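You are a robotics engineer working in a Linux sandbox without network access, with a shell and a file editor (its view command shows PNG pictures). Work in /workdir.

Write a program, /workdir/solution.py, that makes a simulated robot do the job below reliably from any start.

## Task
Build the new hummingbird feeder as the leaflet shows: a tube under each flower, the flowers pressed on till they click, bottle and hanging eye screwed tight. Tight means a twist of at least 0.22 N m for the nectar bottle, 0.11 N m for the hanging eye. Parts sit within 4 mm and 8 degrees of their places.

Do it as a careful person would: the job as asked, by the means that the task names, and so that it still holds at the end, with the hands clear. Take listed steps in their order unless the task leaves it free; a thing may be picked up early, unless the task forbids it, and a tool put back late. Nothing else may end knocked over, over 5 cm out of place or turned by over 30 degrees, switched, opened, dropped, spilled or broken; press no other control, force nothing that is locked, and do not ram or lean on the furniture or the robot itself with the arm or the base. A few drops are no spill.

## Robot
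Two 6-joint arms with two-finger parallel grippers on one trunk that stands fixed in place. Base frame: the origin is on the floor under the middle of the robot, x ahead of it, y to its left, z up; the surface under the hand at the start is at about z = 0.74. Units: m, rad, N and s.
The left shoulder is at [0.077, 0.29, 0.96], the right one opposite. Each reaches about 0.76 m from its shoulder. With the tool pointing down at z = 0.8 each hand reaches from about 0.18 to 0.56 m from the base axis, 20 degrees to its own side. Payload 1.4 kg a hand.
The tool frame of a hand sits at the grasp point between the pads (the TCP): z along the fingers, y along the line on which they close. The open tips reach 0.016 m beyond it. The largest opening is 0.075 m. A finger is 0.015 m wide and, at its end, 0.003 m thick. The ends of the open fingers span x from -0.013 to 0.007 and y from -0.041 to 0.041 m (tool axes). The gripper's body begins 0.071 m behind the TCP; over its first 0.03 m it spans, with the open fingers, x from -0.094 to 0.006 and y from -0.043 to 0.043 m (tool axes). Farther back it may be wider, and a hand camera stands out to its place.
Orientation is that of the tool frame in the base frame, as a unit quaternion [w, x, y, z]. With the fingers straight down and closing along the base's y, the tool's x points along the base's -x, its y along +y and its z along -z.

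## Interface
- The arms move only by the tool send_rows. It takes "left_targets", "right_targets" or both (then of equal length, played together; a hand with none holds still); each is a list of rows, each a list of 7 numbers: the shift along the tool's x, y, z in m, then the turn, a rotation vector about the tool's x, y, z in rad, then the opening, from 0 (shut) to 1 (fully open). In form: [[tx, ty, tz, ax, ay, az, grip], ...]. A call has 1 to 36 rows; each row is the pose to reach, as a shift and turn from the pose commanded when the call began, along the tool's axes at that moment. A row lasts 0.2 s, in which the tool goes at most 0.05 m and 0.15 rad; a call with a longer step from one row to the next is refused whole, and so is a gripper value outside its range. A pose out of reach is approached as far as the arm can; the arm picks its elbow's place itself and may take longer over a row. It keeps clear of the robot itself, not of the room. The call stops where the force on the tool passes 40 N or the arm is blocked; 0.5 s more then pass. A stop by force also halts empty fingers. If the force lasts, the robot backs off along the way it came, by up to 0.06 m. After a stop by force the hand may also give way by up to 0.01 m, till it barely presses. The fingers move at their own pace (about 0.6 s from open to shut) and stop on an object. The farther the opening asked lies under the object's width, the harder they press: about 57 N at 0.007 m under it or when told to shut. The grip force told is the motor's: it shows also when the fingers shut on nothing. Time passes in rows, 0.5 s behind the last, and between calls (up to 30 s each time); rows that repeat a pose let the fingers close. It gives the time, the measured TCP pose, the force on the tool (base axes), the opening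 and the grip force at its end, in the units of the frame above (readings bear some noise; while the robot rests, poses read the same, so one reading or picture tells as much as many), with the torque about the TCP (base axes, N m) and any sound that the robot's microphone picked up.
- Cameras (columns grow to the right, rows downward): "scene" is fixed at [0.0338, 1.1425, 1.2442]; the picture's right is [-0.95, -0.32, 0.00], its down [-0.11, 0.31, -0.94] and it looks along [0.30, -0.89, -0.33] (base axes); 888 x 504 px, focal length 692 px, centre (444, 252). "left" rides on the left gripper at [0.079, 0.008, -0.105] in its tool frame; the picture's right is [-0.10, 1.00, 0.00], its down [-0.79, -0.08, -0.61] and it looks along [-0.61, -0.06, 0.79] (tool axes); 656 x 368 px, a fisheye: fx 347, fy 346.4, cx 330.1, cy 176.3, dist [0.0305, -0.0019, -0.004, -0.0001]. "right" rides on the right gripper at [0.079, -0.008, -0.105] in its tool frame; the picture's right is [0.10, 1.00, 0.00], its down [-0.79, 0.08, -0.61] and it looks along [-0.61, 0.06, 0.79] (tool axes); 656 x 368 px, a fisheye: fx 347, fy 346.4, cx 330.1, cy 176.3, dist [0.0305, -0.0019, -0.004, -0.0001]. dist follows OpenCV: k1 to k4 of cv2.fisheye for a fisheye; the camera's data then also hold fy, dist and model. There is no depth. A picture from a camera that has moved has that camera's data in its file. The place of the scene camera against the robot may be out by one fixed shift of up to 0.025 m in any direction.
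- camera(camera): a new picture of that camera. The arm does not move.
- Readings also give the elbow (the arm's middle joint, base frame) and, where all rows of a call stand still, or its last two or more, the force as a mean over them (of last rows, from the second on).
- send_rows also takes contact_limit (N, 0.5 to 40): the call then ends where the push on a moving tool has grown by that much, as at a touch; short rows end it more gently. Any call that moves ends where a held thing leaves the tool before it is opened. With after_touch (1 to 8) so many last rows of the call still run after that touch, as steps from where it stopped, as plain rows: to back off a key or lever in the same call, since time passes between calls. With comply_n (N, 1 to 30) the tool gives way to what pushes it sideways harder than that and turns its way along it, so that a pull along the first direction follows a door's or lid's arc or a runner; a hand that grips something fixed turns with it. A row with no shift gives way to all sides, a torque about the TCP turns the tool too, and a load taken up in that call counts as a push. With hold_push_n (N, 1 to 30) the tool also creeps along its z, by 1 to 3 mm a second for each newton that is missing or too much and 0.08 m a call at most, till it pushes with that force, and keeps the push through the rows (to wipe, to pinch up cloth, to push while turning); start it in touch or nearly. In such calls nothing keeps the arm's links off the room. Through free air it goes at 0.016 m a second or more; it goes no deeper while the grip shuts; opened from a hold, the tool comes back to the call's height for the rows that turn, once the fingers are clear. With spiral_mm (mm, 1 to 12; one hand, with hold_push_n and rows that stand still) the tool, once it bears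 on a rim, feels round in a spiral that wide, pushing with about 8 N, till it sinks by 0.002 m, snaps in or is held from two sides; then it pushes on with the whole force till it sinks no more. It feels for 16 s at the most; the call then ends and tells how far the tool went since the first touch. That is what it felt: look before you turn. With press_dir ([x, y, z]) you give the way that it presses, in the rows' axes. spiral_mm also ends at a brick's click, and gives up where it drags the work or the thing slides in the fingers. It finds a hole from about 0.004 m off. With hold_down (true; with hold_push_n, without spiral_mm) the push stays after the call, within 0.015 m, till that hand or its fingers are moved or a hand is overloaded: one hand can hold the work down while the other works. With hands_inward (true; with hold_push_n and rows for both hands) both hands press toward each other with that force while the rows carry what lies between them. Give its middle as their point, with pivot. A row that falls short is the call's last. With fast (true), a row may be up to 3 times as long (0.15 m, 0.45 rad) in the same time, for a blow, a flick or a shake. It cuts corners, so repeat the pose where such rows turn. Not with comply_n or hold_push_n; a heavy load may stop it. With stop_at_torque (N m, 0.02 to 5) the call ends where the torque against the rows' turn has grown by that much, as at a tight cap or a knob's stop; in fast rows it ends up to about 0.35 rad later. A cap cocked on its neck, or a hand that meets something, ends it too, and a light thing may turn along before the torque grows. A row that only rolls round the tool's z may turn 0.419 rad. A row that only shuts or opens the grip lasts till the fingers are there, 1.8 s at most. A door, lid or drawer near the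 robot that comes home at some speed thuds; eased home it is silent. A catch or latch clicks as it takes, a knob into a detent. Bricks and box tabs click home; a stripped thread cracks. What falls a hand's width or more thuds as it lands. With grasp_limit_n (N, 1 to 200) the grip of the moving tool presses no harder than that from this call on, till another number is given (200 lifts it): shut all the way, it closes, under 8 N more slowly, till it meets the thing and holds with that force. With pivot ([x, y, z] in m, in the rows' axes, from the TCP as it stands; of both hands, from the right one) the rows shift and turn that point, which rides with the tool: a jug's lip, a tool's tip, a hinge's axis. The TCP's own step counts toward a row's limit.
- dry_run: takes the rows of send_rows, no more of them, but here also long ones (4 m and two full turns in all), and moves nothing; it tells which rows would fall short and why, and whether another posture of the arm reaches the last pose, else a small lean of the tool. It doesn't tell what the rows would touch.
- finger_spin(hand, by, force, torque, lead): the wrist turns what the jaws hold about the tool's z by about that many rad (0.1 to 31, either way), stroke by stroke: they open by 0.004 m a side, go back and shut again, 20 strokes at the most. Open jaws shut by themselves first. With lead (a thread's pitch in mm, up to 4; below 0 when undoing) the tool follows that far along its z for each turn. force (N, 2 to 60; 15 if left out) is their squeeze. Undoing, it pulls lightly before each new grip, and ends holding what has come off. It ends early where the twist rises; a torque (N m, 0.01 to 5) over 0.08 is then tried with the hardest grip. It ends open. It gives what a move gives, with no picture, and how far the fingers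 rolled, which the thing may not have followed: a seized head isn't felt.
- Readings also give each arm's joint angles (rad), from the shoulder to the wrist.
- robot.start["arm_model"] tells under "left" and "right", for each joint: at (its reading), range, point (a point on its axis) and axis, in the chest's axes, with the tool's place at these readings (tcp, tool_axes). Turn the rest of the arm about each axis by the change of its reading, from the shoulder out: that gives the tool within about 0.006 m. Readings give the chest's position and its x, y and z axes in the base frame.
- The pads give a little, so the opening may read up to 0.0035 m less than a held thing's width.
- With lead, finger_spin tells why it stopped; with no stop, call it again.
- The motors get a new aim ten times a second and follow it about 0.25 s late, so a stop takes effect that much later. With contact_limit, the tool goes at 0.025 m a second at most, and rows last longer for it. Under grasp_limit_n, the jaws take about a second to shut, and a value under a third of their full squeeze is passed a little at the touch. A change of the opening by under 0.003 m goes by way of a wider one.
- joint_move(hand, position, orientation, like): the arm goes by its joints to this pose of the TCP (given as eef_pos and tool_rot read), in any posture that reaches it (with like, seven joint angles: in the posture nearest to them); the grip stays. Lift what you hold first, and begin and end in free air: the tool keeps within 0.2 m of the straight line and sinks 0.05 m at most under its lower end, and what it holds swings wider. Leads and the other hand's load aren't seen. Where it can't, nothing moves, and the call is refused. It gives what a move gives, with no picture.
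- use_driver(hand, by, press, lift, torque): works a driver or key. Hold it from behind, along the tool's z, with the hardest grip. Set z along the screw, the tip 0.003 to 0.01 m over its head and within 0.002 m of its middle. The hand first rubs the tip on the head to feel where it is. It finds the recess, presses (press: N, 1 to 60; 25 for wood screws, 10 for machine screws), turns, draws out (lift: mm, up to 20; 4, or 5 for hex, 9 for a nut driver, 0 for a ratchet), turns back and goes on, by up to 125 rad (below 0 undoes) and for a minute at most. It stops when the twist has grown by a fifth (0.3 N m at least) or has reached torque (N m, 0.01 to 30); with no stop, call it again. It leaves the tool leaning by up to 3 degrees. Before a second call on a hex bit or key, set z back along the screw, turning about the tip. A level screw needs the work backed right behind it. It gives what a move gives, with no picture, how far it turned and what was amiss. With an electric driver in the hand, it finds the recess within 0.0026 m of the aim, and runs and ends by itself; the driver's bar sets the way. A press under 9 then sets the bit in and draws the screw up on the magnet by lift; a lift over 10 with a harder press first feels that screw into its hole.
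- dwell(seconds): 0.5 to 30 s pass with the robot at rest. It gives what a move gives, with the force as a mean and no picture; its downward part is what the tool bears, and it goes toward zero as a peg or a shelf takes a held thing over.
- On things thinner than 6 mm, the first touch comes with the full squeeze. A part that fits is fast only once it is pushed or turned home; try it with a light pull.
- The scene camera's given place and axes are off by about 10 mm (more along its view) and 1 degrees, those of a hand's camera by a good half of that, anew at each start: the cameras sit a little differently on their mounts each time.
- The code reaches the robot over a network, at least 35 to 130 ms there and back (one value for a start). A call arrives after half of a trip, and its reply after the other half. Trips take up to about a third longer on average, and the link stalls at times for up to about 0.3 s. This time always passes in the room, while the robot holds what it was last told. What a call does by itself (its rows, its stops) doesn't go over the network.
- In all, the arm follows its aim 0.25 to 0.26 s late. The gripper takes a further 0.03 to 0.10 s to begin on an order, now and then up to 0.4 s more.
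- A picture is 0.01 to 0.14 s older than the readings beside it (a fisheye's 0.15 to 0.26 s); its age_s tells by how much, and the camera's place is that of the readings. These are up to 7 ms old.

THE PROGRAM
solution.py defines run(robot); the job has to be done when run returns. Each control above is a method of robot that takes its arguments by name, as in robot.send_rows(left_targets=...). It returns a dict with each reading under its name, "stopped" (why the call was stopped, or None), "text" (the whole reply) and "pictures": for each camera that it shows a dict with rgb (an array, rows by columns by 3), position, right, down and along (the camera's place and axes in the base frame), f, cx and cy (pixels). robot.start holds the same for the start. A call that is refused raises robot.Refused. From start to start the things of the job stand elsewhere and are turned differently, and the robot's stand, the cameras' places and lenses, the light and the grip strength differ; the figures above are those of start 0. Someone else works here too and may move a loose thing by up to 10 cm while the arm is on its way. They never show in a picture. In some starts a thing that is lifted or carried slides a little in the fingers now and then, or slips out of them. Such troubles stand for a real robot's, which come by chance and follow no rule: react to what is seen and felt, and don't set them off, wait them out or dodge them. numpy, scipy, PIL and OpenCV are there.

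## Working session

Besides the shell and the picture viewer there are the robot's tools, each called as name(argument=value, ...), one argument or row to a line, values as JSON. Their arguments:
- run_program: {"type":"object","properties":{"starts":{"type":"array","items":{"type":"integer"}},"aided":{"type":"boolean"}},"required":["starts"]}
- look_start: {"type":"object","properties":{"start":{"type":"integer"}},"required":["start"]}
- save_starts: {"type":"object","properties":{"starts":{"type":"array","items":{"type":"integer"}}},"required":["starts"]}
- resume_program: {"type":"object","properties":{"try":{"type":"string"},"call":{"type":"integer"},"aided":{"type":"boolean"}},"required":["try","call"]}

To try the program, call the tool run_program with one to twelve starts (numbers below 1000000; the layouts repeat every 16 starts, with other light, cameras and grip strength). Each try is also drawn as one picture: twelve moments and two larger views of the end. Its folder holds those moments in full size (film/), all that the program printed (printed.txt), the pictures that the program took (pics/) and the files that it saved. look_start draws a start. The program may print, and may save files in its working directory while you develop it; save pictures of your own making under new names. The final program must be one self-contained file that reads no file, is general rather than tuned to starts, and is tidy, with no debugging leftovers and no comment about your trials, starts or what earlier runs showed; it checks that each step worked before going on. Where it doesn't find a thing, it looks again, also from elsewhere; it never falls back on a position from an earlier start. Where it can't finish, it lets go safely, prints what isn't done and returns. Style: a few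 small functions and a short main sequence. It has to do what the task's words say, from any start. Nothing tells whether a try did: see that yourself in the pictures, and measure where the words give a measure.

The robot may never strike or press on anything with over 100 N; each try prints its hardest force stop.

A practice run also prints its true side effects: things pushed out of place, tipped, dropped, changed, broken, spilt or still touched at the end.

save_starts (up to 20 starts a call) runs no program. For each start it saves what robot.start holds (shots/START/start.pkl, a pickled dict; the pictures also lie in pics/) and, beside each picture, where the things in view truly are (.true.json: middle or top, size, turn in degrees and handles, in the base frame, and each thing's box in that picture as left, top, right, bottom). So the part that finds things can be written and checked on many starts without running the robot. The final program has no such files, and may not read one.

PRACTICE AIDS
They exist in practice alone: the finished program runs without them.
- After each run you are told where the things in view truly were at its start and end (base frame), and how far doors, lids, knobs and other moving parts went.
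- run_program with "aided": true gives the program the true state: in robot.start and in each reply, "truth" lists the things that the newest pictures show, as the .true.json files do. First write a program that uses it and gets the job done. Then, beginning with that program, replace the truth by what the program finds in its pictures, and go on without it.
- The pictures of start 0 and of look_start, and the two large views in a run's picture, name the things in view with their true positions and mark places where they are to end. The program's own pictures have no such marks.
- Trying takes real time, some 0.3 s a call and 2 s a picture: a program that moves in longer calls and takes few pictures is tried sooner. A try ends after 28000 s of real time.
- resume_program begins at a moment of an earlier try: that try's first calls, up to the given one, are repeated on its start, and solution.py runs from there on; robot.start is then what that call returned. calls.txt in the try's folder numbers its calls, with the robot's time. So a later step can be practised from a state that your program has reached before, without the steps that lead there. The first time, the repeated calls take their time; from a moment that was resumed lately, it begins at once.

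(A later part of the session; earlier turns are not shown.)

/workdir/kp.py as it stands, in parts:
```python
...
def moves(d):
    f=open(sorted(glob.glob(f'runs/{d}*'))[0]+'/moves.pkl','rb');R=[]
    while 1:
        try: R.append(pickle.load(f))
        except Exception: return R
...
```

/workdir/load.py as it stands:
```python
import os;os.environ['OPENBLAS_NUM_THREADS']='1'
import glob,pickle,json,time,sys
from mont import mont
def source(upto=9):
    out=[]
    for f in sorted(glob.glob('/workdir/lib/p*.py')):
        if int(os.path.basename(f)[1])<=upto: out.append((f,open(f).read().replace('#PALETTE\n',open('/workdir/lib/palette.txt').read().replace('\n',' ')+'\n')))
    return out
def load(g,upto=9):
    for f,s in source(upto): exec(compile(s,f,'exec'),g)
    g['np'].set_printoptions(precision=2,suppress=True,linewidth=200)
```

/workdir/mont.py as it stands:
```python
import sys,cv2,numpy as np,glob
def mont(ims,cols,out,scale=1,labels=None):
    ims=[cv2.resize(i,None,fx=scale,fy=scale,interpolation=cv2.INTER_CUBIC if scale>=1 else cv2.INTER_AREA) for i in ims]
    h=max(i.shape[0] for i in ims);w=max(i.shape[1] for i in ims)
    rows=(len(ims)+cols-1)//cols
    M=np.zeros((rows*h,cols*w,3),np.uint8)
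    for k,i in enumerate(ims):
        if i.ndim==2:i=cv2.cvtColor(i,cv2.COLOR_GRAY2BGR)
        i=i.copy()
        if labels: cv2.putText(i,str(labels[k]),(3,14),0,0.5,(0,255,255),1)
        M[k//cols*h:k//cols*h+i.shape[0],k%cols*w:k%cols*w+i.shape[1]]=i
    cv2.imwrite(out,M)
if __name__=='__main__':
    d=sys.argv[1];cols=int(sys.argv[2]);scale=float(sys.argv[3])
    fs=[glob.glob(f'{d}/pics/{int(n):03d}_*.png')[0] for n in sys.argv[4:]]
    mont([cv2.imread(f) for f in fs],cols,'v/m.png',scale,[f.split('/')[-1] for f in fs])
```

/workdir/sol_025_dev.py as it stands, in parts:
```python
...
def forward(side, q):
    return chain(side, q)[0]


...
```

View /workdir/v/m.png

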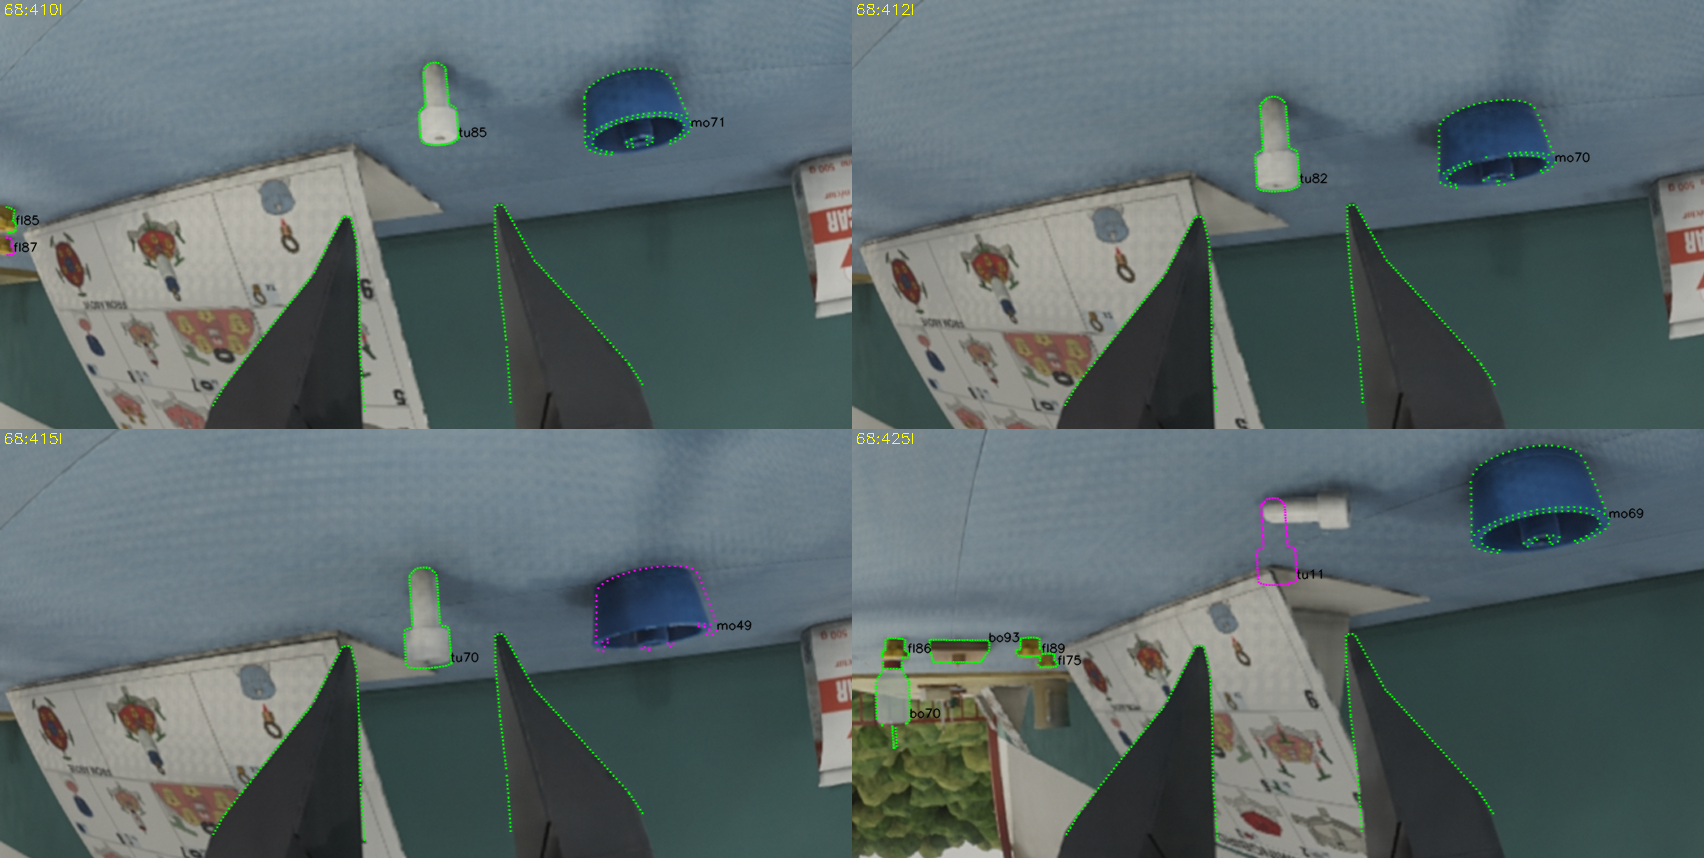

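```bash
cd /workdir && cat > osc.py <<'E'
from load import *
load(globals(),1)
R=[]
for d in sorted(glob.glob('runs/02[0-9]_start*'))+sorted(glob.glob('runs/01[89]_start*')):
    try: f=open(d+'/moves.pkl','rb')
    except: continue
    M=[]
    while 1:
        try: M.append(pickle.load(f))
        except: break
    for a,b in zip(M,M[1:]):
        if a[1]==b[1] and b[6]=='grip' and b[0]==a[0]+1:
            dp=(forward(b[1],b[3])-forward(a[1],a[3]))[:3,3]*1000
            R.append((b[2][2],norm(dp),d[5:],b[0],b[2]))
R.sort(key=lambda r:r[0])
for r in R:
    if r[0]<0.92: print('%.2f %.1f'%r[:2],r[2],r[3],r[4])
E
python osc.py
```

```text
0.38 1.1 023_start35 1294 [-0.33  1.04  0.38  1.45  0.55  0.99]
0.45 1.1 023_start35 1292 [-0.33  1.11  0.45  1.45  0.52  1.03]
0.49 13.0 021_start36 722 [-0.23  1.48  0.49  0.28 -0.12 -0.05]
0.49 0.3 021_start36 723 [-0.23  1.48  0.49  0.28 -0.12 -0.05]
0.53 0.1 018_start39 791 [-0.01  1.29  0.53  1.11 -0.08 -0.49]
0.56 0.5 025_start74 802 [-0.17  1.45  0.56  0.13  0.16  0.14]
0.56 0.0 025_start74 803 [-0.17  1.45  0.56  0.13  0.16  0.14]
0.58 1.7 023_start38 751 [ 0.74  1.29  0.58  0.67 -0.24 -0.25]
0.59 0.5 018_start39 690 [ 0.22  1.26  0.59  1.07 -0.07 -0.25]
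0.59 0.8 023_start35 562 [-0.19  1.43  0.59  0.35  0.6   0.46]
0.59 0.6 023_start35 563 [-0.19  1.43  0.59  0.35  0.6   0.46]
0.62 0.7 024_start57 499 [-1.13  1.29  0.62  0.63  0.43  0.49]
0.62 0.1 024_start57 500 [-1.13  1.29  0.62  0.63  0.43  0.49]
0.62 0.4 025_start67 455 [ 0.71  1.25  0.62  0.82 -0.13 -0.26]
0.62 2.2 023_start35 291 [ 0.7   1.26  0.62  0.82 -0.14 -0.26]
0.63 0.4 024_start51 506 [-0.19  1.41  0.63  0.31  0.6   0.46]
0.63 0.6 024_start51 507 [-0.19  1.41  0.63  0.31  0.6   0.46]
0.63 3.5 023_start42 821 [-0.19  1.42  0.63  0.07  0.05  0.07]
0.63 0.2 023_start42 822 [-0.19  1.42  0.63  0.07  0.05  0.07]
0.63 0.7 025_start67 519 [-0.26  1.39  0.63  0.31  0.28  0.22]
0.63 0.3 025_start67 520 [-0.26  1.39  0.63  0.31  0.28  0.22]
0.64 0.6 018_start35 1415 [ 0.71  1.25  0.64  0.8  -0.1  -0.2 ]
0.64 0.1 018_start35 1573 [-0.33  1.19  0.64  1.12  0.01 -0.08]
0.66 10.5 025_start68 419 [-0.27  1.3   0.66  0.33 -0.   -0.01]
0.66 0.8 025_start68 420 [-0.27  1.3   0.66  0.33 -0.   -0.01]
0.66 10.6 025_start68 421 [-0.27  1.3   0.66  0.33 -0.   -0.01]
0.66 0.1 023_start35 655 [-0.85  1.27  0.66  0.63  0.48  0.53]
0.66 0.6 023_start35 656 [-0.85  1.27  0.66  0.63  0.48  0.53]
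0.66 0.1 023_start38 376 [0.65 1.2  0.66 0.92 0.02 0.2 ]
0.67 0.3 024_start63 394 [ 0.68  1.23  0.67  0.69 -0.01 -0.03]
0.67 0.5 018_start33 1060 [ 0.26  1.37  0.67  1.26 -0.51  1.13]
0.67 2.7 018_start33 1061 [ 0.26  1.37  0.67  1.26 -0.51  1.13]
0.67 0.5 023_start35 866 [-0.41  1.03  0.67  1.2   0.23  0.63]
0.67 1.6 023_start35 977 [-0.36  1.05  0.67  1.26  0.47  1.13]
0.68 0.5 024_start55 227 [ 0.37  1.3   0.68  0.47 -0.24 -0.24]
0.68 0.1 025_start68 337 [0.47 1.3  0.68 0.47 0.32 0.43]
0.68 0.1 025_start68 338 [0.47 1.3  0.68 0.47 0.32 0.43]
0.69 0.1 024_start57 916 [0.73 0.83 0.69 1.38 0.26 0.96]
0.69 0.6 025_start67 278 [0.66 1.2  0.69 0.91 0.06 0.12]
0.69 0.2 018_start35 1641 [-0.34  1.2   0.69  1.08  0.02  0.  ]
0.70 0.1 024_start57 823 [0.73 0.83 0.7  1.37 0.26 0.96]
0.70 0.3 023_start35 972 [-0.52  1.03  0.7   1.22 -0.45 -1.13]
0.70 1.8 023_start35 973 [-0.52  1.03  0.7   1.22 -0.45 -1.13]
0.70 2.2 023_start35 946 [-0.52  1.02  0.7   1.23 -0.44 -1.13]
0.70 1.1 023_start35 959 [-0.52  1.02  0.7   1.22 -0.44 -1.13]
0.71 0.2 023_start35 932 [-0.52  1.02  0.71  1.23 -0.45 -1.13]
0.71 2.1 023_start35 933 [-0.52  1.02  0.71  1.23 -0.45 -1.13]
0.71 0.2 023_start35 903 [-0.51  1.01  0.71  1.22 -0.45 -1.13]
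0.71 2.2 023_start35 904 [-0.51  1.01  0.71  1.22 -0.45 -1.13]
0.71 2.3 018_start39 1263 [ 0.46  1.26  0.71  1.29  0.22 -1.05]
0.71 0.4 018_start39 1264 [ 0.46  1.26  0.71  1.29  0.22 -1.05]
0.71 0.2 023_start35 1201 [-0.33  0.87  0.71  1.22  0.51  0.86]
0.71 0.3 023_start35 917 [-0.52  1.02  0.71  1.22 -0.45 -1.13]
0.71 1.0 023_start35 918 [-0.52  1.02  0.71  1.22 -0.45 -1.13]
0.71 0.6 023_start35 889 [-0.51  1.01  0.71  1.22 -0.45 -1.13]
0.71 1.8 023_start35 890 [-0.51  1.01  0.71  1.22 -0.45 -1.13]
0.71 0.1 023_start35 875 [-0.51  1.01  0.71  1.22 -0.44 -1.13]
0.71 1.8 023_start35 876 [-0.51  1.01  0.71  1.22 -0.44 -1.13]
0.72 1.7 023_start38 849 [0.75 1.   0.72 1.17 0.27 0.95]
0.72 0.1 023_start35 987 [-0.51  1.02  0.72  1.21 -0.45 -1.13]
0.72 1.6 023_start35 988 [-0.51  1.02  0.72  1.21 -0.45 -1.13]
0.72 0.7 024_start51 273 [0.73 1.21 0.72 0.74 0.01 0.01]
0.72 0.2 024_start57 870 [0.73 0.82 0.72 1.35 0.26 0.96]
0.72 0.7 023_start35 1272 [-0.33  0.86  0.72  1.21  0.51  0.84]
0.73 0.1 025_start67 1040 [0.86 0.83 0.73 1.41 0.41 0.98]
0.73 0.4 023_start35 1111 [0.77 0.93 0.73 0.78 0.59 0.51]
0.73 0.4 023_start35 1187 [-0.33  0.86  0.73  1.2   0.5   0.83]
0.73 0.6 025_start74 148 [0.86 1.23 0.73 0.69 0.05 0.08]
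0.73 0.9 024_start57 801 [0.73 0.81 0.73 1.34 0.25 0.92]
0.73 0.5 024_start57 847 [0.73 0.81 0.73 1.34 0.26 0.91]
0.73 0.4 023_start38 1138 [-0.57  0.81  0.73  1.4   0.2   0.88]
0.73 0.3 024_start57 905 [0.73 0.81 0.73 1.34 0.26 0.93]
0.73 0.3 023_start38 1052 [-0.57  0.81  0.73  1.4   0.2   0.89]
0.74 0.4 024_start57 858 [0.73 0.81 0.74 1.34 0.26 0.93]
0.74 2.3 024_start57 882 [0.73 0.81 0.74 1.34 0.27 0.98]
0.74 0.6 023_start38 1114 [-0.57  0.8   0.74  1.42  0.22  1.02]
0.74 0.7 023_start38 1101 [-0.57  0.81  0.74  1.41  0.21  0.98]
0.74 0.4 024_start51 431 [-0.76  1.27  0.74  0.57 -0.19 -0.34]
0.74 0.2 023_start35 533 [-0.76  1.27  0.74  0.56 -0.19 -0.34]
0.74 0.1 024_start57 894 [0.73 0.8  0.74 1.33 0.25 0.91]
0.74 0.2 023_start35 1173 [-0.33  0.85  0.74  1.18  0.5   0.82]
0.74 0.2 018_start38 1050 [0.2  1.13 0.74 0.88 0.05 0.26]
0.75 0.7 023_start35 894 [-0.36  0.99  0.75  1.19  0.45  1.02]
0.75 0.5 018_start38 253 [-0.65  1.17  0.75  1.07  0.    0.  ]
0.75 0.4 023_start35 1159 [-0.34  0.85  0.75  1.18  0.49  0.79]
0.75 0.5 024_start49 427 [ 0.13  1.25  0.75  0.66 -0.18 -0.37]
0.75 0.2 024_start49 428 [ 0.13  1.25  0.75  0.66 -0.18 -0.37]
0.75 0.1 025_start67 357 [-0.77  1.25  0.75  0.74 -0.44 -0.81]
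0.75 0.4 024_start52 237 [ 0.36  1.26  0.75  0.41 -0.27 -0.26]
0.75 0.4 023_start35 640 [ 0.64  1.16  0.75  1.1  -0.01 -0.07]
0.75 0.2 024_start57 812 [0.73 0.8  0.75 1.33 0.26 0.94]
0.75 1.1 025_start74 177 [ 0.29  1.24  0.75  0.53 -0.01 -0.04]
0.75 3.8 025_start74 178 [ 0.29  1.24  0.75  0.53 -0.01 -0.04]
0.75 0.4 024_start49 891 [0.84 0.79 0.75 1.44 0.16 0.86]
0.75 0.3 024_start57 836 [0.78 0.81 0.75 1.37 0.43 1.22]
0.76 0.6 024_start57 616 [ 0.69  0.96  0.76  1.37 -0.27 -1.38]
0.76 0.2 025_start79 468 [ 0.7   1.18  0.76  0.64 -0.04 -0.04]
0.76 0.3 025_start67 1026 [0.86 0.81 0.76 1.38 0.41 0.96]
0.76 0.7 023_start35 950 [-0.36  0.99  0.76  1.18  0.44  1.02]
0.76 0.1 023_start35 922 [-0.36  0.99  0.76  1.18  0.44  1.03]
0.76 0.4 023_start35 1258 [-0.33  0.84  0.76  1.17  0.51  0.82]
0.76 0.2 025_start79 449 [ 0.07  1.25  0.76  0.54 -0.21 -0.3 ]
0.76 0.2 025_start79 450 [ 0.07  1.25  0.76  0.54 -0.21 -0.3 ]
0.76 0.4 023_start35 963 [-0.36  0.99  0.76  1.18  0.44  1.02]
0.76 0.2 023_start42 171 [0.29 1.23 0.76 0.51 0.02 0.01]
0.76 0.1 023_start42 172 [0.29 1.23 0.76 0.51 0.02 0.01]
0.76 0.1 025_start65 1001 [0.87 0.79 0.76 1.41 0.15 0.77]
0.76 0.2 018_start42 255 [0.3  1.25 0.76 0.52 0.02 0.01]
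0.76 1.4 018_start36 1291 [0.1  1.26 0.76 0.38 0.09 0.11]
0.76 0.9 018_start36 1292 [0.1  1.26 0.76 0.38 0.09 0.11]
0.77 1.8 024_start57 541 [0.63 1.17 0.77 0.77 0.24 0.6 ]
0.77 0.4 025_start67 1013 [0.86 0.8  0.77 1.38 0.41 0.95]
0.77 0.3 024_start57 629 [ 0.69  0.96  0.77  1.36 -0.28 -1.38]
0.77 0.7 024_start57 630 [ 0.69  0.96  0.77  1.36 -0.28 -1.38]
0.77 0.3 025_start65 949 [0.87 0.79 0.77 1.41 0.14 0.75]
0.77 0.6 024_start49 941 [0.84 0.79 0.77 1.43 0.16 0.87]
0.77 0.8 024_start57 643 [ 0.69  0.96  0.77  1.36 -0.27 -1.38]
0.77 0.1 023_start35 1130 [-0.34  0.83  0.77  1.16  0.48  0.77]
0.77 0.1 023_start35 1244 [-0.34  0.84  0.77  1.17  0.48  0.81]
0.77 0.1 024_start63 405 [ 0.07  1.25  0.77  0.54 -0.2  -0.3 ]
0.77 0.1 024_start63 406 [ 0.07  1.25  0.77  0.54 -0.2  -0.3 ]
0.77 0.1 025_start67 1000 [0.88 0.8  0.77 1.38 0.46 1.01]
0.77 0.3 023_start35 908 [-0.36  0.98  0.77  1.17  0.45  1.01]
0.77 0.3 025_start65 471 [ 0.13  1.23  0.77  0.66 -0.18 -0.37]
0.77 0.6 025_start65 472 [ 0.13  1.23  0.77  0.66 -0.18 -0.37]
0.77 1.5 024_start57 656 [ 0.69  0.96  0.77  1.36 -0.27 -1.38]
0.77 0.2 018_start39 1018 [0.19 1.22 0.77 0.98 0.33 1.27]
0.77 0.4 024_start49 952 [0.84 0.79 0.77 1.44 0.18 1.  ]
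0.77 1.1 024_start57 809 [ 0.66  0.78  0.77  1.29 -0.27 -0.65]
0.78 0.2 018_start33 1614 [0.84 0.78 0.78 1.44 0.17 0.93]
0.78 0.1 024_start49 902 [0.84 0.78 0.78 1.42 0.16 0.89]
0.78 0.1 021_start32 42 [-0.24  1.28  0.78  0.34 -0.12 -0.11]
0.78 0.4 021_start32 43 [-0.24  1.28  0.78  0.34 -0.12 -0.11]
0.78 2.5 018_start42 340 [ 0.35  1.17  0.78  1.25 -0.02  0.93]
0.78 0.4 024_start48 42 [-0.24  1.28  0.78  0.34 -0.11 -0.11]
0.78 0.2 024_start48 43 [-0.24  1.28  0.78  0.34 -0.11 -0.11]
0.78 0.1 018_start33 1601 [0.85 0.78 0.78 1.45 0.18 1.  ]
0.78 0.2 023_start35 880 [-0.36  0.98  0.78  1.17  0.45  1.01]
0.78 0.2 022_start32 42 [-0.24  1.28  0.78  0.35 -0.11 -0.11]
0.78 0.2 024_start49 964 [0.84 0.78 0.78 1.43 0.17 0.93]
0.78 0.6 023_start38 1028 [-0.53  0.78  0.78  1.43  0.34  1.27]
0.78 0.1 025_start65 963 [0.87 0.79 0.78 1.41 0.16 0.88]
0.78 0.6 023_start35 1144 [-0.34  0.83  0.78  1.15  0.49  0.78]
0.78 0.3 024_start49 988 [0.84 0.78 0.78 1.41 0.15 0.79]
0.78 0.5 025_start71 210 [ 0.4   1.25  0.78  0.37 -0.08 -0.05]
0.78 0.6 025_start71 211 [ 0.4   1.25  0.78  0.37 -0.08 -0.05]
0.78 0.6 018_start32 56 [-0.24  1.29  0.78  0.35 -0.11 -0.11]
0.78 1.0 024_start57 669 [ 0.69  0.95  0.78  1.36 -0.27 -1.38]
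0.78 0.2 018_start34 2086 [ 0.55  1.13  0.78  1.11 -0.36 -0.98]
0.78 0.2 024_start57 855 [ 0.66  0.78  0.78  1.29 -0.27 -0.66]
0.78 0.3 023_start35 238 [ 0.64  1.16  0.78  0.86 -0.05 -0.13]
0.78 0.1 023_start35 790 [-0.85  1.21  0.78  0.63 -0.51 -0.75]
0.78 0.0 018_start33 1575 [0.85 0.77 0.78 1.44 0.18 0.94]
0.78 0.7 024_start54 42 [0.15 1.27 0.78 0.31 0.07 0.1 ]
0.78 0.6 024_start54 43 [0.15 1.27 0.78 0.31 0.07 0.1 ]
0.78 0.2 023_start35 937 [-0.36  0.98  0.78  1.16  0.45  1.02]
0.78 0.2 018_start33 1536 [0.84 0.78 0.78 1.43 0.17 0.95]
0.78 0.5 024_start51 242 [0.65 1.15 0.78 0.85 0.06 0.11]
0.78 0.2 018_start33 1522 [0.84 0.77 0.78 1.43 0.16 0.91]
0.78 0.2 025_start71 772 [-0.03  1.23  0.78  0.55  0.15  0.24]
0.78 0.4 025_start71 773 [-0.03  1.23  0.78  0.55  0.15  0.24]
0.79 1.2 024_start49 999 [0.84 0.78 0.79 1.42 0.17 0.92]
0.79 0.7 024_start57 902 [ 0.66  0.78  0.79  1.28 -0.27 -0.67]
0.79 0.1 023_start35 1214 [-0.34  0.83  0.79  1.15  0.47  0.76]
0.79 0.4 023_start38 1161 [-0.57  0.78  0.79  1.33  0.13  0.55]
0.79 0.3 024_start57 690 [0.71 0.96 0.79 1.35 0.22 1.51]
0.79 0.1 018_start34 2007 [ 0.55  1.12  0.79  1.11 -0.35 -0.96]
0.79 0.3 024_start57 685 [ 0.69  0.95  0.79  1.35 -0.27 -1.37]
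0.79 1.1 024_start57 686 [ 0.69  0.95  0.79  1.35 -0.27 -1.37]
0.79 0.5 023_start35 1228 [-0.34  0.83  0.79  1.15  0.49  0.79]
0.79 0.8 024_start57 660 [0.7  0.95 0.79 1.35 0.22 1.53]
0.79 1.1 024_start57 673 [0.7  0.95 0.79 1.34 0.22 1.52]
0.79 0.2 023_start38 606 [ 0.74  1.16  0.79  0.52 -0.24 -0.23]
0.79 0.1 025_start65 959 [ 0.87  0.77  0.79  1.37 -0.2  -0.79]
0.79 0.3 025_start65 960 [ 0.87  0.77  0.79  1.37 -0.2  -0.79]
0.79 0.2 023_start42 629 [ 0.52  1.14  0.79  1.05 -0.15 -0.73]
0.79 0.3 024_start57 820 [ 0.66  0.77  0.79  1.27 -0.26 -0.63]
0.79 0.7 023_start38 1146 [-0.57  0.77  0.79  1.34 -0.15 -0.66]
0.79 0.1 018_start33 1642 [0.85 0.77 0.79 1.43 0.18 0.99]
0.79 0.1 024_start49 899 [ 0.84  0.76  0.79  1.36 -0.18 -0.68]
0.80 0.2 025_start67 598 [-0.82  1.18  0.8   0.72  0.43  0.63]
0.80 0.3 018_start33 1628 [0.85 0.77 0.8  1.43 0.18 0.96]
0.80 0.7 024_start57 620 [0.7  0.94 0.8  1.35 0.23 1.53]
0.80 0.1 024_start57 866 [ 0.66  0.77  0.8   1.27 -0.26 -0.63]
0.80 0.5 024_start57 867 [ 0.66  0.77  0.8   1.27 -0.26 -0.63]
0.80 1.3 024_start57 699 [ 0.69  0.95  0.8   1.34 -0.27 -1.36]
0.80 0.6 025_start65 873 [0.92 0.76 0.8  1.44 0.3  1.12]
0.80 0.2 018_start33 1661 [0.84 0.77 0.8  1.44 0.17 1.02]
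0.80 0.8 024_start57 941 [0.71 0.78 0.8  1.25 0.15 0.58]
0.80 0.1 023_start38 42 [0.15 1.26 0.8  0.3  0.07 0.1 ]
0.80 0.2 023_start34 586 [0.59 1.15 0.8  0.95 0.15 0.54]
0.80 0.2 024_start57 607 [0.74 0.94 0.8  1.35 0.32 1.57]
0.80 0.9 023_start38 713 [0.67 1.17 0.8  0.64 0.45 0.76]
0.80 0.1 018_start33 1589 [0.84 0.77 0.8  1.42 0.17 0.97]
0.80 0.2 025_start70 46 [0.14 1.27 0.8  0.32 0.03 0.05]
0.80 0.3 025_start70 47 [0.14 1.27 0.8  0.32 0.03 0.05]
0.80 0.0 023_start44 698 [ 0.27  1.2   0.8   0.81 -0.53 -0.94]
0.80 0.0 023_start44 699 [ 0.27  1.2   0.8   0.81 -0.53 -0.94]
0.80 0.3 023_start35 1036 [ 0.07  1.31  0.8   0.21 -0.02 -0.01]
0.80 0.5 023_start35 1037 [ 0.07  1.31  0.8   0.21 -0.02 -0.01]
0.81 1.8 024_start57 647 [0.7  0.94 0.81 1.33 0.22 1.52]
0.81 0.3 018_start38 31 [0.15 1.27 0.81 0.29 0.07 0.1 ]
0.81 0.4 018_start38 32 [0.15 1.27 0.81 0.29 0.07 0.1 ]
0.81 0.1 025_start65 899 [0.92 0.76 0.81 1.44 0.29 1.17]
0.81 0.5 024_start57 634 [0.71 0.94 0.81 1.34 0.23 1.52]
0.81 0.0 024_start57 878 [ 0.66  0.77  0.81  1.26 -0.26 -0.6 ]
0.81 1.3 024_start57 879 [ 0.66  0.77  0.81  1.26 -0.26 -0.6 ]
0.81 0.3 024_start57 924 [ 0.66  0.77  0.81  1.26 -0.26 -0.61]
0.81 1.8 024_start57 925 [ 0.66  0.77  0.81  1.26 -0.26 -0.61]
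0.81 0.1 018_start34 1938 [ 0.55  1.11  0.81  1.09 -0.34 -0.96]
0.81 0.5 025_start70 870 [-0.67  0.75  0.81  1.45  0.23  1.27]
0.81 0.2 023_start38 1077 [-0.52  0.76  0.81  1.41  0.35  1.27]
0.81 0.5 024_start57 913 [ 0.66  0.76  0.81  1.26 -0.26 -0.64]
0.81 0.2 018_start34 1432 [ 0.78  1.14  0.81  1.16 -0.02 -0.12]
0.81 0.2 025_start65 1011 [ 0.87  0.76  0.81  1.35 -0.2  -0.77]
0.81 0.5 025_start65 1012 [ 0.87  0.76  0.81  1.35 -0.2  -0.77]
0.81 0.9 024_start49 996 [ 0.84  0.76  0.81  1.36 -0.2  -0.74]
0.81 1.7 025_start67 1053 [0.86 0.78 0.81 1.34 0.4  0.9 ]
0.81 0.3 025_start70 607 [0.21 1.1  0.81 0.84 0.1  0.26]
0.81 0.2 024_start48 775 [0.54 0.77 0.81 1.46 0.21 0.93]
0.81 0.5 023_start38 1110 [-0.56  0.76  0.81  1.31 -0.13 -0.56]
0.81 0.5 023_start38 1111 [-0.56  0.76  0.81  1.31 -0.13 -0.56]
0.81 1.0 023_start38 1040 [-0.52  0.76  0.81  1.39  0.34  1.2 ]
0.82 0.2 018_start33 1533 [ 0.85  0.76  0.82  1.35 -0.17 -0.62]
0.82 0.3 024_start48 798 [0.55 0.77 0.82 1.46 0.21 0.88]
0.82 0.1 018_start39 1072 [ 0.31  1.24  0.82  1.01  0.26 -1.75]
0.82 0.1 024_start49 1011 [0.89 0.76 0.82 1.44 0.31 1.19]
0.82 0.5 025_start70 644 [0.76 0.94 0.82 1.39 0.33 1.68]
0.82 0.1 018_start33 1562 [0.84 0.76 0.82 1.42 0.17 1.  ]
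0.82 0.7 025_start70 837 [-0.67  0.75  0.82  1.45  0.24  1.28]
0.82 4.7 024_start52 311 [-0.11  1.3   0.82 -0.06  0.15  0.08]
0.82 0.5 024_start52 312 [-0.11  1.3   0.82 -0.06  0.15  0.08]
0.82 0.2 024_start49 949 [ 0.84  0.76  0.82  1.34 -0.18 -0.67]
0.82 0.4 021_start36 442 [0.44 1.23 0.82 0.33 0.16 0.23]
0.82 0.2 021_start36 443 [0.44 1.23 0.82 0.33 0.16 0.23]
0.82 1.5 025_start65 936 [0.92 0.76 0.82 1.43 0.3  1.16]
0.82 0.5 024_start57 949 [ 0.61  0.77  0.82  1.3  -0.47 -1.02]
0.82 1.3 024_start57 950 [ 0.61  0.77  0.82  1.3  -0.47 -1.02]
0.82 0.2 018_start34 2139 [ 0.55  1.14  0.82  1.06 -0.36 -0.97]
0.82 0.3 025_start70 654 [ 0.71  0.93  0.82  1.39 -0.29 -1.65]
0.82 0.1 025_start70 655 [ 0.71  0.93  0.82  1.39 -0.29 -1.65]
0.82 0.3 024_start48 786 [0.55 0.76 0.82 1.46 0.21 0.96]
0.82 0.2 025_start65 923 [0.92 0.76 0.82 1.42 0.3  1.13]
0.82 0.5 024_start57 43 [0.19 1.19 0.82 0.79 0.   0.02]
0.82 0.6 024_start57 44 [0.19 1.19 0.82 0.79 0.   0.02]
0.82 1.0 025_start65 1028 [0.87 0.76 0.82 1.35 0.12 0.6 ]
< truncated lines 247-344 >
...9  0.85  1.09 -0.44 -0.78]
0.85 1.7 023_start35 1155 [-0.52  0.79  0.85  1.09 -0.44 -0.78]
0.85 1.7 018_start36 1868 [0.36 0.74 0.85 1.47 0.25 1.47]
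0.85 0.5 023_start35 1239 [-0.52  0.79  0.85  1.1  -0.44 -0.78]
0.85 0.3 023_start35 1240 [-0.52  0.79  0.85  1.1  -0.44 -0.78]
0.85 0.7 018_start41 222 [-0.58  1.1   0.85  1.1  -0.23 -1.17]
0.85 0.2 018_start35 1891 [-1.    1.17  0.85  0.68 -0.57 -0.89]
0.85 0.1 018_start35 1892 [-1.    1.17  0.85  0.68 -0.57 -0.89]
0.85 0.1 018_start39 576 [ 0.49  1.07  0.85  1.09 -0.2  -1.02]
0.85 0.2 018_start32 734 [ 0.64  1.12  0.85  0.98 -0.01 -0.06]
0.85 0.3 025_start69 710 [-0.17  1.26  0.85  0.19  0.24  0.23]
0.85 0.3 025_start69 711 [-0.17  1.26  0.85  0.19  0.24  0.23]
0.86 0.3 025_start70 918 [-0.67  0.73  0.86  1.42  0.23  1.28]
0.86 0.3 025_start65 911 [0.92 0.74 0.86 1.39 0.29 1.09]
0.86 0.8 018_start34 139 [-0.57  1.1   0.86  0.9  -0.15 -0.27]
0.86 0.1 018_start36 1883 [0.36 0.74 0.86 1.46 0.25 1.41]
0.86 0.3 023_start35 1168 [-0.53  0.79  0.86  1.08 -0.44 -0.77]
0.86 1.5 023_start35 1169 [-0.53  0.79  0.86  1.08 -0.44 -0.77]
0.86 0.2 023_start38 400 [ 0.75  1.12  0.86  0.69 -0.02  0.04]
0.86 0.1 024_start63 209 [0.19 1.15 0.86 0.78 0.03 0.15]
0.86 0.3 024_start49 915 [0.89 0.74 0.86 1.4  0.3  1.14]
0.86 0.2 018_start41 165 [-0.54  1.13  0.86  1.2  -0.01 -0.03]
0.86 0.4 023_start44 404 [ 0.67  1.11  0.86  0.99 -0.13 -0.55]
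0.86 0.6 024_start54 857 [-0.67  0.72  0.86  1.46  0.25  1.43]
0.86 0.3 018_start36 1855 [0.36 0.74 0.86 1.46 0.25 1.44]
0.86 0.4 024_start54 914 [-0.66  0.73  0.86  1.45  0.25  1.36]
0.86 0.4 018_start41 959 [0.91 1.11 0.86 1.07 0.21 1.23]
0.86 0.7 018_start42 69 [-0.84  1.13  0.86  0.49 -0.02 -0.01]
0.86 0.3 018_start35 1825 [-0.89  1.14  0.86  0.83 -0.35 -0.86]
0.86 0.1 018_start35 1826 [-0.89  1.14  0.86  0.83 -0.35 -0.86]
0.86 0.4 023_start34 892 [0.67 0.74 0.86 1.47 0.19 1.13]
0.86 0.1 018_start43 540 [ 0.36  1.07  0.86  1.14 -0.15 -0.98]
0.86 6.6 024_start54 619 [0.73 0.91 0.86 1.39 0.22 1.8 ]
0.86 0.4 024_start48 783 [ 0.55  0.74  0.86  1.38 -0.13 -0.61]
0.87 0.5 024_start57 705 [ 0.69  0.92  0.87  1.27 -0.26 -1.21]
0.87 0.4 018_start36 1897 [0.35 0.73 0.87 1.46 0.24 1.42]
0.87 0.5 024_start48 794 [ 0.55  0.74  0.87  1.38 -0.12 -0.58]
0.87 0.6 024_start48 795 [ 0.55  0.74  0.87  1.38 -0.12 -0.58]
0.87 0.1 023_start37 648 [-0.17  1.26  0.87  0.18  0.24  0.22]
0.87 0.3 023_start37 649 [-0.17  1.26  0.87  0.18  0.24  0.22]
0.87 0.5 018_start43 753 [ 0.36  1.12  0.87  1.11 -0.16 -0.97]
0.87 0.1 023_start34 927 [0.67 0.74 0.87 1.46 0.19 1.11]
0.87 0.6 023_start34 881 [0.67 0.73 0.87 1.46 0.2  1.1 ]
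0.87 0.3 025_start70 673 [0.73 0.91 0.87 1.36 0.22 1.72]
0.87 0.3 025_start79 225 [ 0.18  1.15  0.87  0.77 -0.05 -0.08]
0.87 0.1 025_start79 226 [ 0.18  1.15  0.87  0.77 -0.05 -0.08]
0.87 0.2 024_start54 807 [-0.49  0.76  0.87  1.48  0.22 -1.31]
0.87 0.5 024_start62 320 [-0.17  1.16  0.87  0.82  0.1   0.41]
0.87 0.1 018_start36 1454 [-0.51  1.02  0.87  0.97  0.02  0.08]
0.87 0.3 018_start36 1455 [-0.51  1.02  0.87  0.97  0.02  0.08]
0.87 0.1 023_start37 204 [ 1.09  1.14  0.87  0.99 -0.34 -0.91]
0.87 0.1 023_start37 205 [ 1.09  1.14  0.87  0.99 -0.34 -0.91]
0.87 0.9 018_start39 1094 [ 0.42  1.33  0.87  0.87  0.68 -1.66]
0.87 0.1 018_start39 1095 [ 0.42  1.33  0.87  0.87  0.68 -1.66]
0.87 0.1 025_start67 679 [ 0.5   1.12  0.87  0.99 -0.38 -0.95]
0.87 0.2 018_start39 1004 [0.32 1.18 0.87 0.97 0.32 1.48]
0.87 0.1 018_start39 1005 [0.32 1.18 0.87 0.97 0.32 1.48]
0.87 0.3 024_start48 830 [ 0.55  0.73  0.87  1.37 -0.13 -0.61]
0.87 0.2 024_start57 798 [ 0.67  0.73  0.87  1.19 -0.19 -0.38]
0.88 0.3 023_start34 961 [0.68 0.73 0.88 1.46 0.2  1.1 ]
0.88 0.5 018_start36 1759 [0.36 0.73 0.88 1.44 0.25 1.36]
0.88 0.2 023_start34 483 [ 0.79  1.1   0.88  0.9  -0.19 -0.46]
0.88 0.1 024_start48 107 [1.08 1.13 0.88 1.04 0.01 0.02]
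0.88 0.3 023_start34 846 [0.67 0.73 0.88 1.46 0.2  1.13]
0.88 0.4 024_start54 644 [ 0.72  0.9   0.88  1.36 -0.28 -1.67]
0.88 0.3 024_start54 645 [ 0.72  0.9   0.88  1.36 -0.28 -1.67]
0.88 0.4 023_start42 65 [-0.84  1.13  0.88  0.49 -0.03 -0.02]
0.88 0.4 023_start34 938 [0.68 0.73 0.88 1.46 0.2  1.14]
0.88 0.1 025_start69 192 [ 1.09  1.14  0.88  0.97 -0.35 -0.88]
0.88 0.2 025_start69 193 [ 1.09  1.14  0.88  0.97 -0.35 -0.88]
0.88 0.3 018_start39 843 [-0.05  1.12  0.88  0.84 -0.19 -0.49]
0.88 0.4 018_start39 844 [-0.05  1.12  0.88  0.84 -0.19 -0.49]
0.88 0.5 018_start36 1838 [0.36 0.73 0.88 1.46 0.25 1.51]
0.88 0.2 023_start35 1253 [-0.52  0.78  0.88  1.06 -0.44 -0.76]
0.88 0.9 023_start35 1254 [-0.52  0.78  0.88  1.06 -0.44 -0.76]
0.88 0.2 024_start48 841 [ 0.55  0.73  0.88  1.36 -0.12 -0.58]
0.88 0.0 018_start39 782 [ 0.49  1.05  0.88  1.05 -0.19 -1.02]
0.88 0.1 024_start48 764 [0.6  0.73 0.88 1.46 0.38 1.25]
0.88 1.7 018_start36 1744 [0.36 0.72 0.88 1.43 0.24 1.32]
0.88 0.3 024_start57 844 [ 0.67  0.73  0.88  1.18 -0.18 -0.38]
0.88 0.3 021_start32 424 [-0.27  1.17  0.88  0.75  0.02 -0.01]
0.88 0.4 021_start32 425 [-0.27  1.17  0.88  0.75  0.02 -0.01]
0.88 1.4 025_start74 73 [-0.83  1.12  0.88  0.49  0.02  0.06]
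0.88 0.4 024_start54 880 [-0.67  0.71  0.88  1.44  0.24  1.38]
0.88 0.2 023_start35 1182 [-0.52  0.77  0.88  1.06 -0.43 -0.75]
0.88 0.6 023_start35 1183 [-0.52  0.77  0.88  1.06 -0.43 -0.75]
0.88 0.3 024_start51 482 [-0.41  1.06  0.88  1.04  0.31  1.  ]
0.88 1.0 018_start36 1823 [0.36 0.72 0.88 1.42 0.24 1.28]
0.88 0.9 018_start36 1728 [0.38 0.72 0.88 1.44 0.31 1.42]
0.88 0.5 024_start54 891 [-0.67  0.71  0.88  1.44  0.24  1.4 ]
0.88 0.9 025_start70 668 [ 0.71  0.89  0.88  1.3  -0.28 -1.38]
0.88 0.4 025_start70 669 [ 0.71  0.89  0.88  1.3  -0.28 -1.38]
0.88 0.4 022_start32 114 [1.08 1.13 0.88 1.03 0.01 0.01]
0.88 1.0 022_start32 115 [1.08 1.13 0.88 1.03 0.01 0.01]
0.88 0.5 024_start54 845 [-0.67  0.71  0.88  1.44  0.24  1.4 ]
0.88 0.3 024_start54 665 [0.74 0.9  0.88 1.35 0.22 1.7 ]
0.89 0.1 021_start32 138 [ 1.08  1.13  0.89  1.04  0.01 -0.  ]
0.89 0.1 021_start32 139 [ 1.08  1.13  0.89  1.04  0.01 -0.  ]
0.89 0.8 024_start54 633 [0.74 0.9  0.89 1.36 0.22 1.71]
0.89 0.5 024_start54 926 [-0.67  0.72  0.89  1.46  0.23  1.48]
0.89 0.3 024_start48 772 [ 0.55  0.72  0.89  1.34 -0.07 -0.33]
0.89 1.2 024_start48 901 [ 0.55  0.73  0.89  1.36 -0.12 -0.56]
0.89 0.8 024_start48 902 [ 0.55  0.73  0.89  1.36 -0.12 -0.56]
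0.89 0.1 023_start35 1267 [-0.52  0.77  0.89  1.05 -0.43 -0.74]
0.89 0.0 023_start35 1268 [-0.52  0.77  0.89  1.05 -0.43 -0.74]
0.89 0.3 024_start48 852 [ 0.55  0.73  0.89  1.36 -0.12 -0.56]
0.89 1.1 024_start48 853 [ 0.55  0.73  0.89  1.36 -0.12 -0.56]
0.89 0.3 024_start54 868 [-0.67  0.71  0.89  1.43  0.25  1.35]
0.89 0.3 023_start37 81 [ 0.82  1.13  0.89  1.06 -0.03  0.09]
0.89 0.3 023_start37 82 [ 0.82  1.13  0.89  1.06 -0.03  0.09]
0.89 0.1 024_start49 880 [0.9  0.72 0.89 1.38 0.33 1.17]
0.89 0.3 025_start78 350 [-0.17  1.15  0.89  0.82  0.1   0.41]
0.89 0.1 025_start78 351 [-0.17  1.15  0.89  0.82  0.1   0.41]
0.89 0.3 018_start43 132 [ 1.09  1.15  0.89  1.19 -0.14  0.85]
0.89 0.2 018_start43 133 [ 1.09  1.15  0.89  1.19 -0.14  0.85]
0.89 0.2 024_start54 675 [ 0.72  0.9   0.89  1.36 -0.28 -1.67]
0.89 0.4 024_start54 676 [ 0.72  0.9   0.89  1.36 -0.28 -1.67]
0.89 0.3 023_start34 950 [0.68 0.73 0.89 1.46 0.2  1.17]
0.89 0.4 024_start48 889 [ 0.55  0.73  0.89  1.35 -0.1  -0.48]
0.89 0.6 024_start48 890 [ 0.55  0.73  0.89  1.35 -0.1  -0.48]
0.89 0.9 018_start36 1807 [0.36 0.72 0.89 1.46 0.25 1.54]
0.89 0.5 024_start48 312 [-0.27  1.16  0.89  0.76  0.03 -0.  ]
0.89 0.1 024_start48 313 [-0.27  1.16  0.89  0.76  0.03 -0.  ]
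0.89 0.2 024_start48 818 [ 0.55  0.73  0.89  1.34 -0.07 -0.34]
0.89 0.2 024_start48 819 [ 0.55  0.73  0.89  1.34 -0.07 -0.34]
0.89 2.1 018_start38 156 [-0.43  1.1   0.89  1.12 -0.   -0.44]
0.89 0.3 018_start32 165 [ 1.08  1.14  0.89  1.03  0.01 -0.01]
0.89 0.2 018_start32 166 [ 1.08  1.14  0.89  1.03  0.01 -0.01]
0.89 0.3 023_start34 916 [0.68 0.72 0.89 1.44 0.19 1.08]
0.89 0.3 018_start32 563 [-0.26  1.17  0.89  0.75  0.03 -0.  ]
0.89 0.4 018_start32 564 [-0.26  1.17  0.89  0.75  0.03 -0.  ]
0.89 0.1 018_start33 1509 [0.91 0.71 0.89 1.39 0.35 1.22]
0.89 0.3 025_start69 101 [ 0.83  1.12  0.89  1.06 -0.06 -0.14]
0.89 0.6 024_start54 833 [-0.67  0.71  0.89  1.43  0.23  1.36]
0.89 0.3 023_start43 173 [ 1.08  1.14  0.89  1.19 -0.16  0.86]
0.89 0.5 023_start43 174 [ 1.08  1.14  0.89  1.19 -0.16  0.86]
0.89 0.3 024_start48 810 [0.6  0.73 0.89 1.45 0.36 1.25]
0.89 0.4 024_start48 864 [ 0.55  0.73  0.89  1.35 -0.12 -0.53]
0.89 1.3 024_start48 865 [ 0.55  0.73  0.89  1.35 -0.12 -0.53]
0.89 0.3 025_start69 762 [-0.31  1.12  0.89  1.15 -0.15 -1.23]
0.89 6.0 018_start36 1776 [0.36 0.72 0.89 1.42 0.24 1.38]
0.89 0.0 018_start32 263 [-0.78  1.04  0.89  1.11  0.02  0.64]
0.89 0.2 018_start40 137 [ 0.14  1.13  0.89  1.08 -0.12 -1.1 ]
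0.89 0.1 018_start40 138 [ 0.14  1.13  0.89  1.08 -0.12 -1.1 ]
0.89 0.2 024_start48 876 [ 0.55  0.73  0.89  1.34 -0.11 -0.51]
0.89 0.8 024_start48 877 [ 0.55  0.73  0.89  1.34 -0.11 -0.51]
0.89 0.4 018_start41 608 [ 0.63  1.09  0.89  0.88 -0.22 -0.49]
0.89 0.3 023_start34 869 [0.68 0.72 0.89 1.44 0.19 1.07]
0.90 0.3 025_start70 659 [0.73 0.89 0.9  1.29 0.23 1.46]
0.90 0.2 024_start54 704 [ 0.72  0.89  0.9   1.35 -0.28 -1.66]
0.90 0.1 023_start34 904 [0.68 0.72 0.9  1.45 0.2  1.15]
0.90 0.1 024_start54 960 [-0.67  0.71  0.9   1.43  0.24  1.37]
0.90 0.0 018_start39 907 [ 0.44  1.04  0.9   1.05 -0.35 -1.06]
0.90 0.3 018_start34 106 [-0.66  1.09  0.9   1.   -0.07 -0.06]
0.90 0.3 023_start35 1196 [-0.52  0.76  0.9   1.04 -0.42 -0.73]
0.90 1.6 023_start35 1197 [-0.52  0.76  0.9   1.04 -0.42 -0.73]
0.90 0.3 024_start51 416 [0.38 1.15 0.9  0.98 0.05 0.17]
0.90 0.7 024_start54 903 [-0.67  0.71  0.9   1.44  0.24  1.43]
0.90 4.8 024_start54 948 [-0.66  0.71  0.9   1.44  0.25  1.44]
0.90 1.1 018_start33 119 [ 0.5   1.1   0.9   0.9  -0.02 -0.11]
0.90 0.2 021_start45 188 [-0.98  1.07  0.9   0.94  0.03  0.15]
0.90 0.6 018_start39 1130 [ 0.3   1.12  0.9   0.76 -0.07 -0.13]
0.90 0.3 018_start39 1131 [ 0.3   1.12  0.9   0.76 -0.07 -0.13]
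0.90 0.6 024_start54 937 [-0.67  0.71  0.9   1.43  0.24  1.42]
0.90 0.0 018_start34 969 [-0.73  1.07  0.9   0.63 -0.19 -0.25]
0.90 0.1 018_start35 352 [-0.43  1.06  0.9   0.76 -0.25 -0.54]
0.90 0.4 018_start33 1320 [-0.22  1.03  0.9   0.96 -0.   -0.02]
0.90 0.1 018_start33 1321 [-0.22  1.03  0.9   0.96 -0.   -0.02]
0.90 0.1 018_start41 318 [-0.69  1.03  0.9   0.99  0.06  0.22]
0.90 0.2 025_start70 697 [ 0.71  0.89  0.9   1.28 -0.29 -1.37]
0.90 0.2 025_start70 698 [ 0.71  0.89  0.9   1.28 -0.29 -1.37]
0.90 1.0 023_start35 1281 [-0.52  0.77  0.9   1.04 -0.41 -0.73]
0.90 1.6 023_start35 1282 [-0.52  0.77  0.9   1.04 -0.41 -0.73]
0.90 0.3 018_start40 433 [ 1.24  1.12  0.9   1.09 -0.02 -0.29]
0.90 0.2 024_start62 44 [-0.52  1.06  0.9   0.78  0.05  0.17]
0.90 0.4 024_start62 45 [-0.52  1.06  0.9   0.78  0.05  0.17]
0.90 0.4 023_start34 858 [0.67 0.72 0.9  1.44 0.2  1.15]
0.90 0.1 021_start33 787 [-0.22  1.03  0.9   0.95 -0.   -0.05]
0.90 0.3 025_start66 398 [-0.31  1.15  0.9   0.77  0.11  0.32]
0.90 0.2 025_start66 399 [-0.31  1.15  0.9   0.77  0.11  0.32]
0.90 0.0 025_start65 502 [-1.01  1.08  0.9   1.07  0.1   0.54]
0.90 0.1 025_start65 503 [-1.01  1.08  0.9   1.07  0.1   0.54]
0.91 0.1 024_start49 712 [-0.22  1.02  0.91  0.95 -0.01 -0.07]
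0.91 0.0 024_start49 713 [-0.22  1.02  0.91  0.95 -0.01 -0.07]
0.91 0.2 023_start42 913 [0.34 0.71 0.91 1.47 0.23 1.28]
0.91 0.5 025_start70 688 [0.73 0.89 0.91 1.28 0.23 1.47]
0.91 0.3 023_start42 924 [0.34 0.71 0.91 1.47 0.22 1.31]
0.91 0.4 023_start42 948 [0.34 0.71 0.91 1.48 0.23 1.37]
0.91 0.3 024_start49 466 [-1.01  1.08  0.91  1.07  0.09  0.54]
0.91 0.0 018_start41 566 [-0.22  1.16  0.91  0.71 -0.09 -0.15]
0.91 0.7 025_start66 1035 [0.73 0.71 0.91 1.47 0.21 1.19]
0.91 0.2 023_start35 1210 [-0.52  0.76  0.91  1.04 -0.4  -0.71]
0.91 0.9 023_start35 1211 [-0.52  0.76  0.91  1.04 -0.4  -0.71]
0.91 0.2 018_start40 93 [ 0.38  1.13  0.91  1.12 -0.   -0.06]
0.91 0.4 018_start40 94 [ 0.38  1.13  0.91  1.12 -0.   -0.06]
0.91 0.4 018_start35 151 [-0.34  1.09  0.91  0.92 -0.02 -0.15]
0.91 1.0 018_start43 327 [-0.44  1.15  0.91  0.85 -0.06 -0.1 ]
0.91 0.2 023_start34 374 [-0.31  1.15  0.91  0.77  0.1   0.33]
0.91 0.3 024_start48 914 [0.55 0.72 0.91 1.35 0.16 0.62]
0.91 0.5 018_start32 765 [-0.82  1.05  0.91  1.08 -0.06 -0.46]
0.91 0.1 023_start35 805 [-0.42  1.15  0.91  0.45 -0.35 -0.48]
0.91 0.1 025_start71 545 [0.46 1.1  0.91 0.68 0.21 0.47]
0.91 0.2 021_start33 599 [-1.02  1.08  0.91  1.07  0.09  0.54]
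0.91 0.2 025_start65 683 [-0.22  1.02  0.91  0.95  0.   -0.03]
0.91 0.4 025_start65 684 [-0.22  1.02  0.91  0.95  0.   -0.03]
0.91 0.2 024_start49 231 [-0.59  1.06  0.91  0.83  0.01 -0.01]
0.91 0.4 024_start49 232 [-0.59  1.06  0.91  0.83  0.01 -0.01]
0.91 1.0 025_start66 990 [0.73 0.71 0.91 1.46 0.2  1.17]
0.91 0.1 025_start66 1047 [0.72 0.71 0.91 1.47 0.2  1.22]
0.91 0.1 024_start51 458 [-0.46  1.05  0.91  0.95 -0.26 -0.82]
0.91 0.1 024_start51 459 [-0.46  1.05  0.91  0.95 -0.26 -0.82]
0.91 0.1 018_start43 602 [ 0.36  1.05  0.91  1.11 -0.14 -1.01]
0.91 0.1 018_start36 866 [0.55 1.1  0.91 0.99 0.2  0.76]
0.91 0.2 021_start32 413 [ 0.5   1.08  0.91  1.13 -0.05 -0.8 ]
0.91 0.2 023_start42 972 [0.34 0.71 0.91 1.47 0.23 1.31]
0.91 0.2 025_start75 39 [ 0.85  1.14  0.91  0.72 -0.09 -0.09]
0.91 0.3 023_start38 316 [ 0.72  1.07  0.91  1.05 -0.    0.34]
0.91 0.2 025_start70 964 [-0.67  0.7   0.91  1.3   0.17  0.73]
0.91 0.2 018_start36 1120 [0.54 1.09 0.91 1.01 0.19 0.76]
0.91 0.5 025_start66 979 [0.73 0.71 0.91 1.47 0.21 1.25]
0.91 0.4 018_start38 341 [ 0.75  1.08  0.91  1.05 -0.04 -0.13]
0.91 0.1 025_start66 1083 [0.73 0.72 0.91 1.46 0.2  1.18]
0.91 0.4 025_start65 240 [-0.59  1.05  0.91  0.83  0.01 -0.02]
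0.91 0.2 023_start34 843 [ 0.67  0.71  0.91  1.38 -0.18 -0.64]
0.91 0.2 023_start42 935 [0.34 0.71 0.91 1.45 0.23 1.24]
0.92 0.5 018_start32 329 [-0.76  1.07  0.92  1.03  0.02  0.39]
0.92 0.1 023_start44 557 [-0.42  1.02  0.92  0.97 -0.03 -0.11]
0.92 0.2 023_start44 558 [-0.42  1.02  0.92  0.97 -0.03 -0.11]
0.92 0.3 025_start66 677 [ 0.25  1.17  0.92  0.77 -0.16  1.98]
0.92 0.2 025_start66 678 [ 0.25  1.17  0.92  0.77 -0.16  1.98]
0.92 0.2 018_start33 1081 [-0.6   1.11  0.92  0.79  0.   -0.04]
0.92 0.1 018_start33 1082 [-0.6   1.11  0.92  0.79  0.   -0.04]
0.92 0.7 021_start33 269 [-0.59  1.05  0.92  0.83  0.01 -0.02]
0.92 0.4 024_start57 431 [-1.07  1.09  0.92  0.77  0.32  0.63]
0.92 0.8 018_start33 478 [-0.59  1.06  0.92  0.83  0.01 -0.02]
0.92 1.0 018_start33 479 [-0.59  1.06  0.92  0.83  0.01 -0.02]
0.92 0.2 021_start33 703 [0.73 1.07 0.92 0.88 0.23 0.71]
0.92 0.1 025_start75 428 [-0.44  1.13  0.92  0.84 -0.07 -0.13]
0.92 0.3 023_start35 518 [ 0.39  1.14  0.92  0.98 -0.06 -0.43]
0.92 0.1 025_start66 1060 [0.74 0.7  0.92 1.47 0.21 1.24]
0.92 0.2 023_start42 983 [0.35 0.7  0.92 1.45 0.23 1.24]
0.92 0.3 021_start33 89 [-0.58  1.08  0.92  0.81  0.08  0.18]
0.92 0.0 018_start34 1778 [ 0.56  1.05  0.92  1.   -0.33 -0.99]
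```

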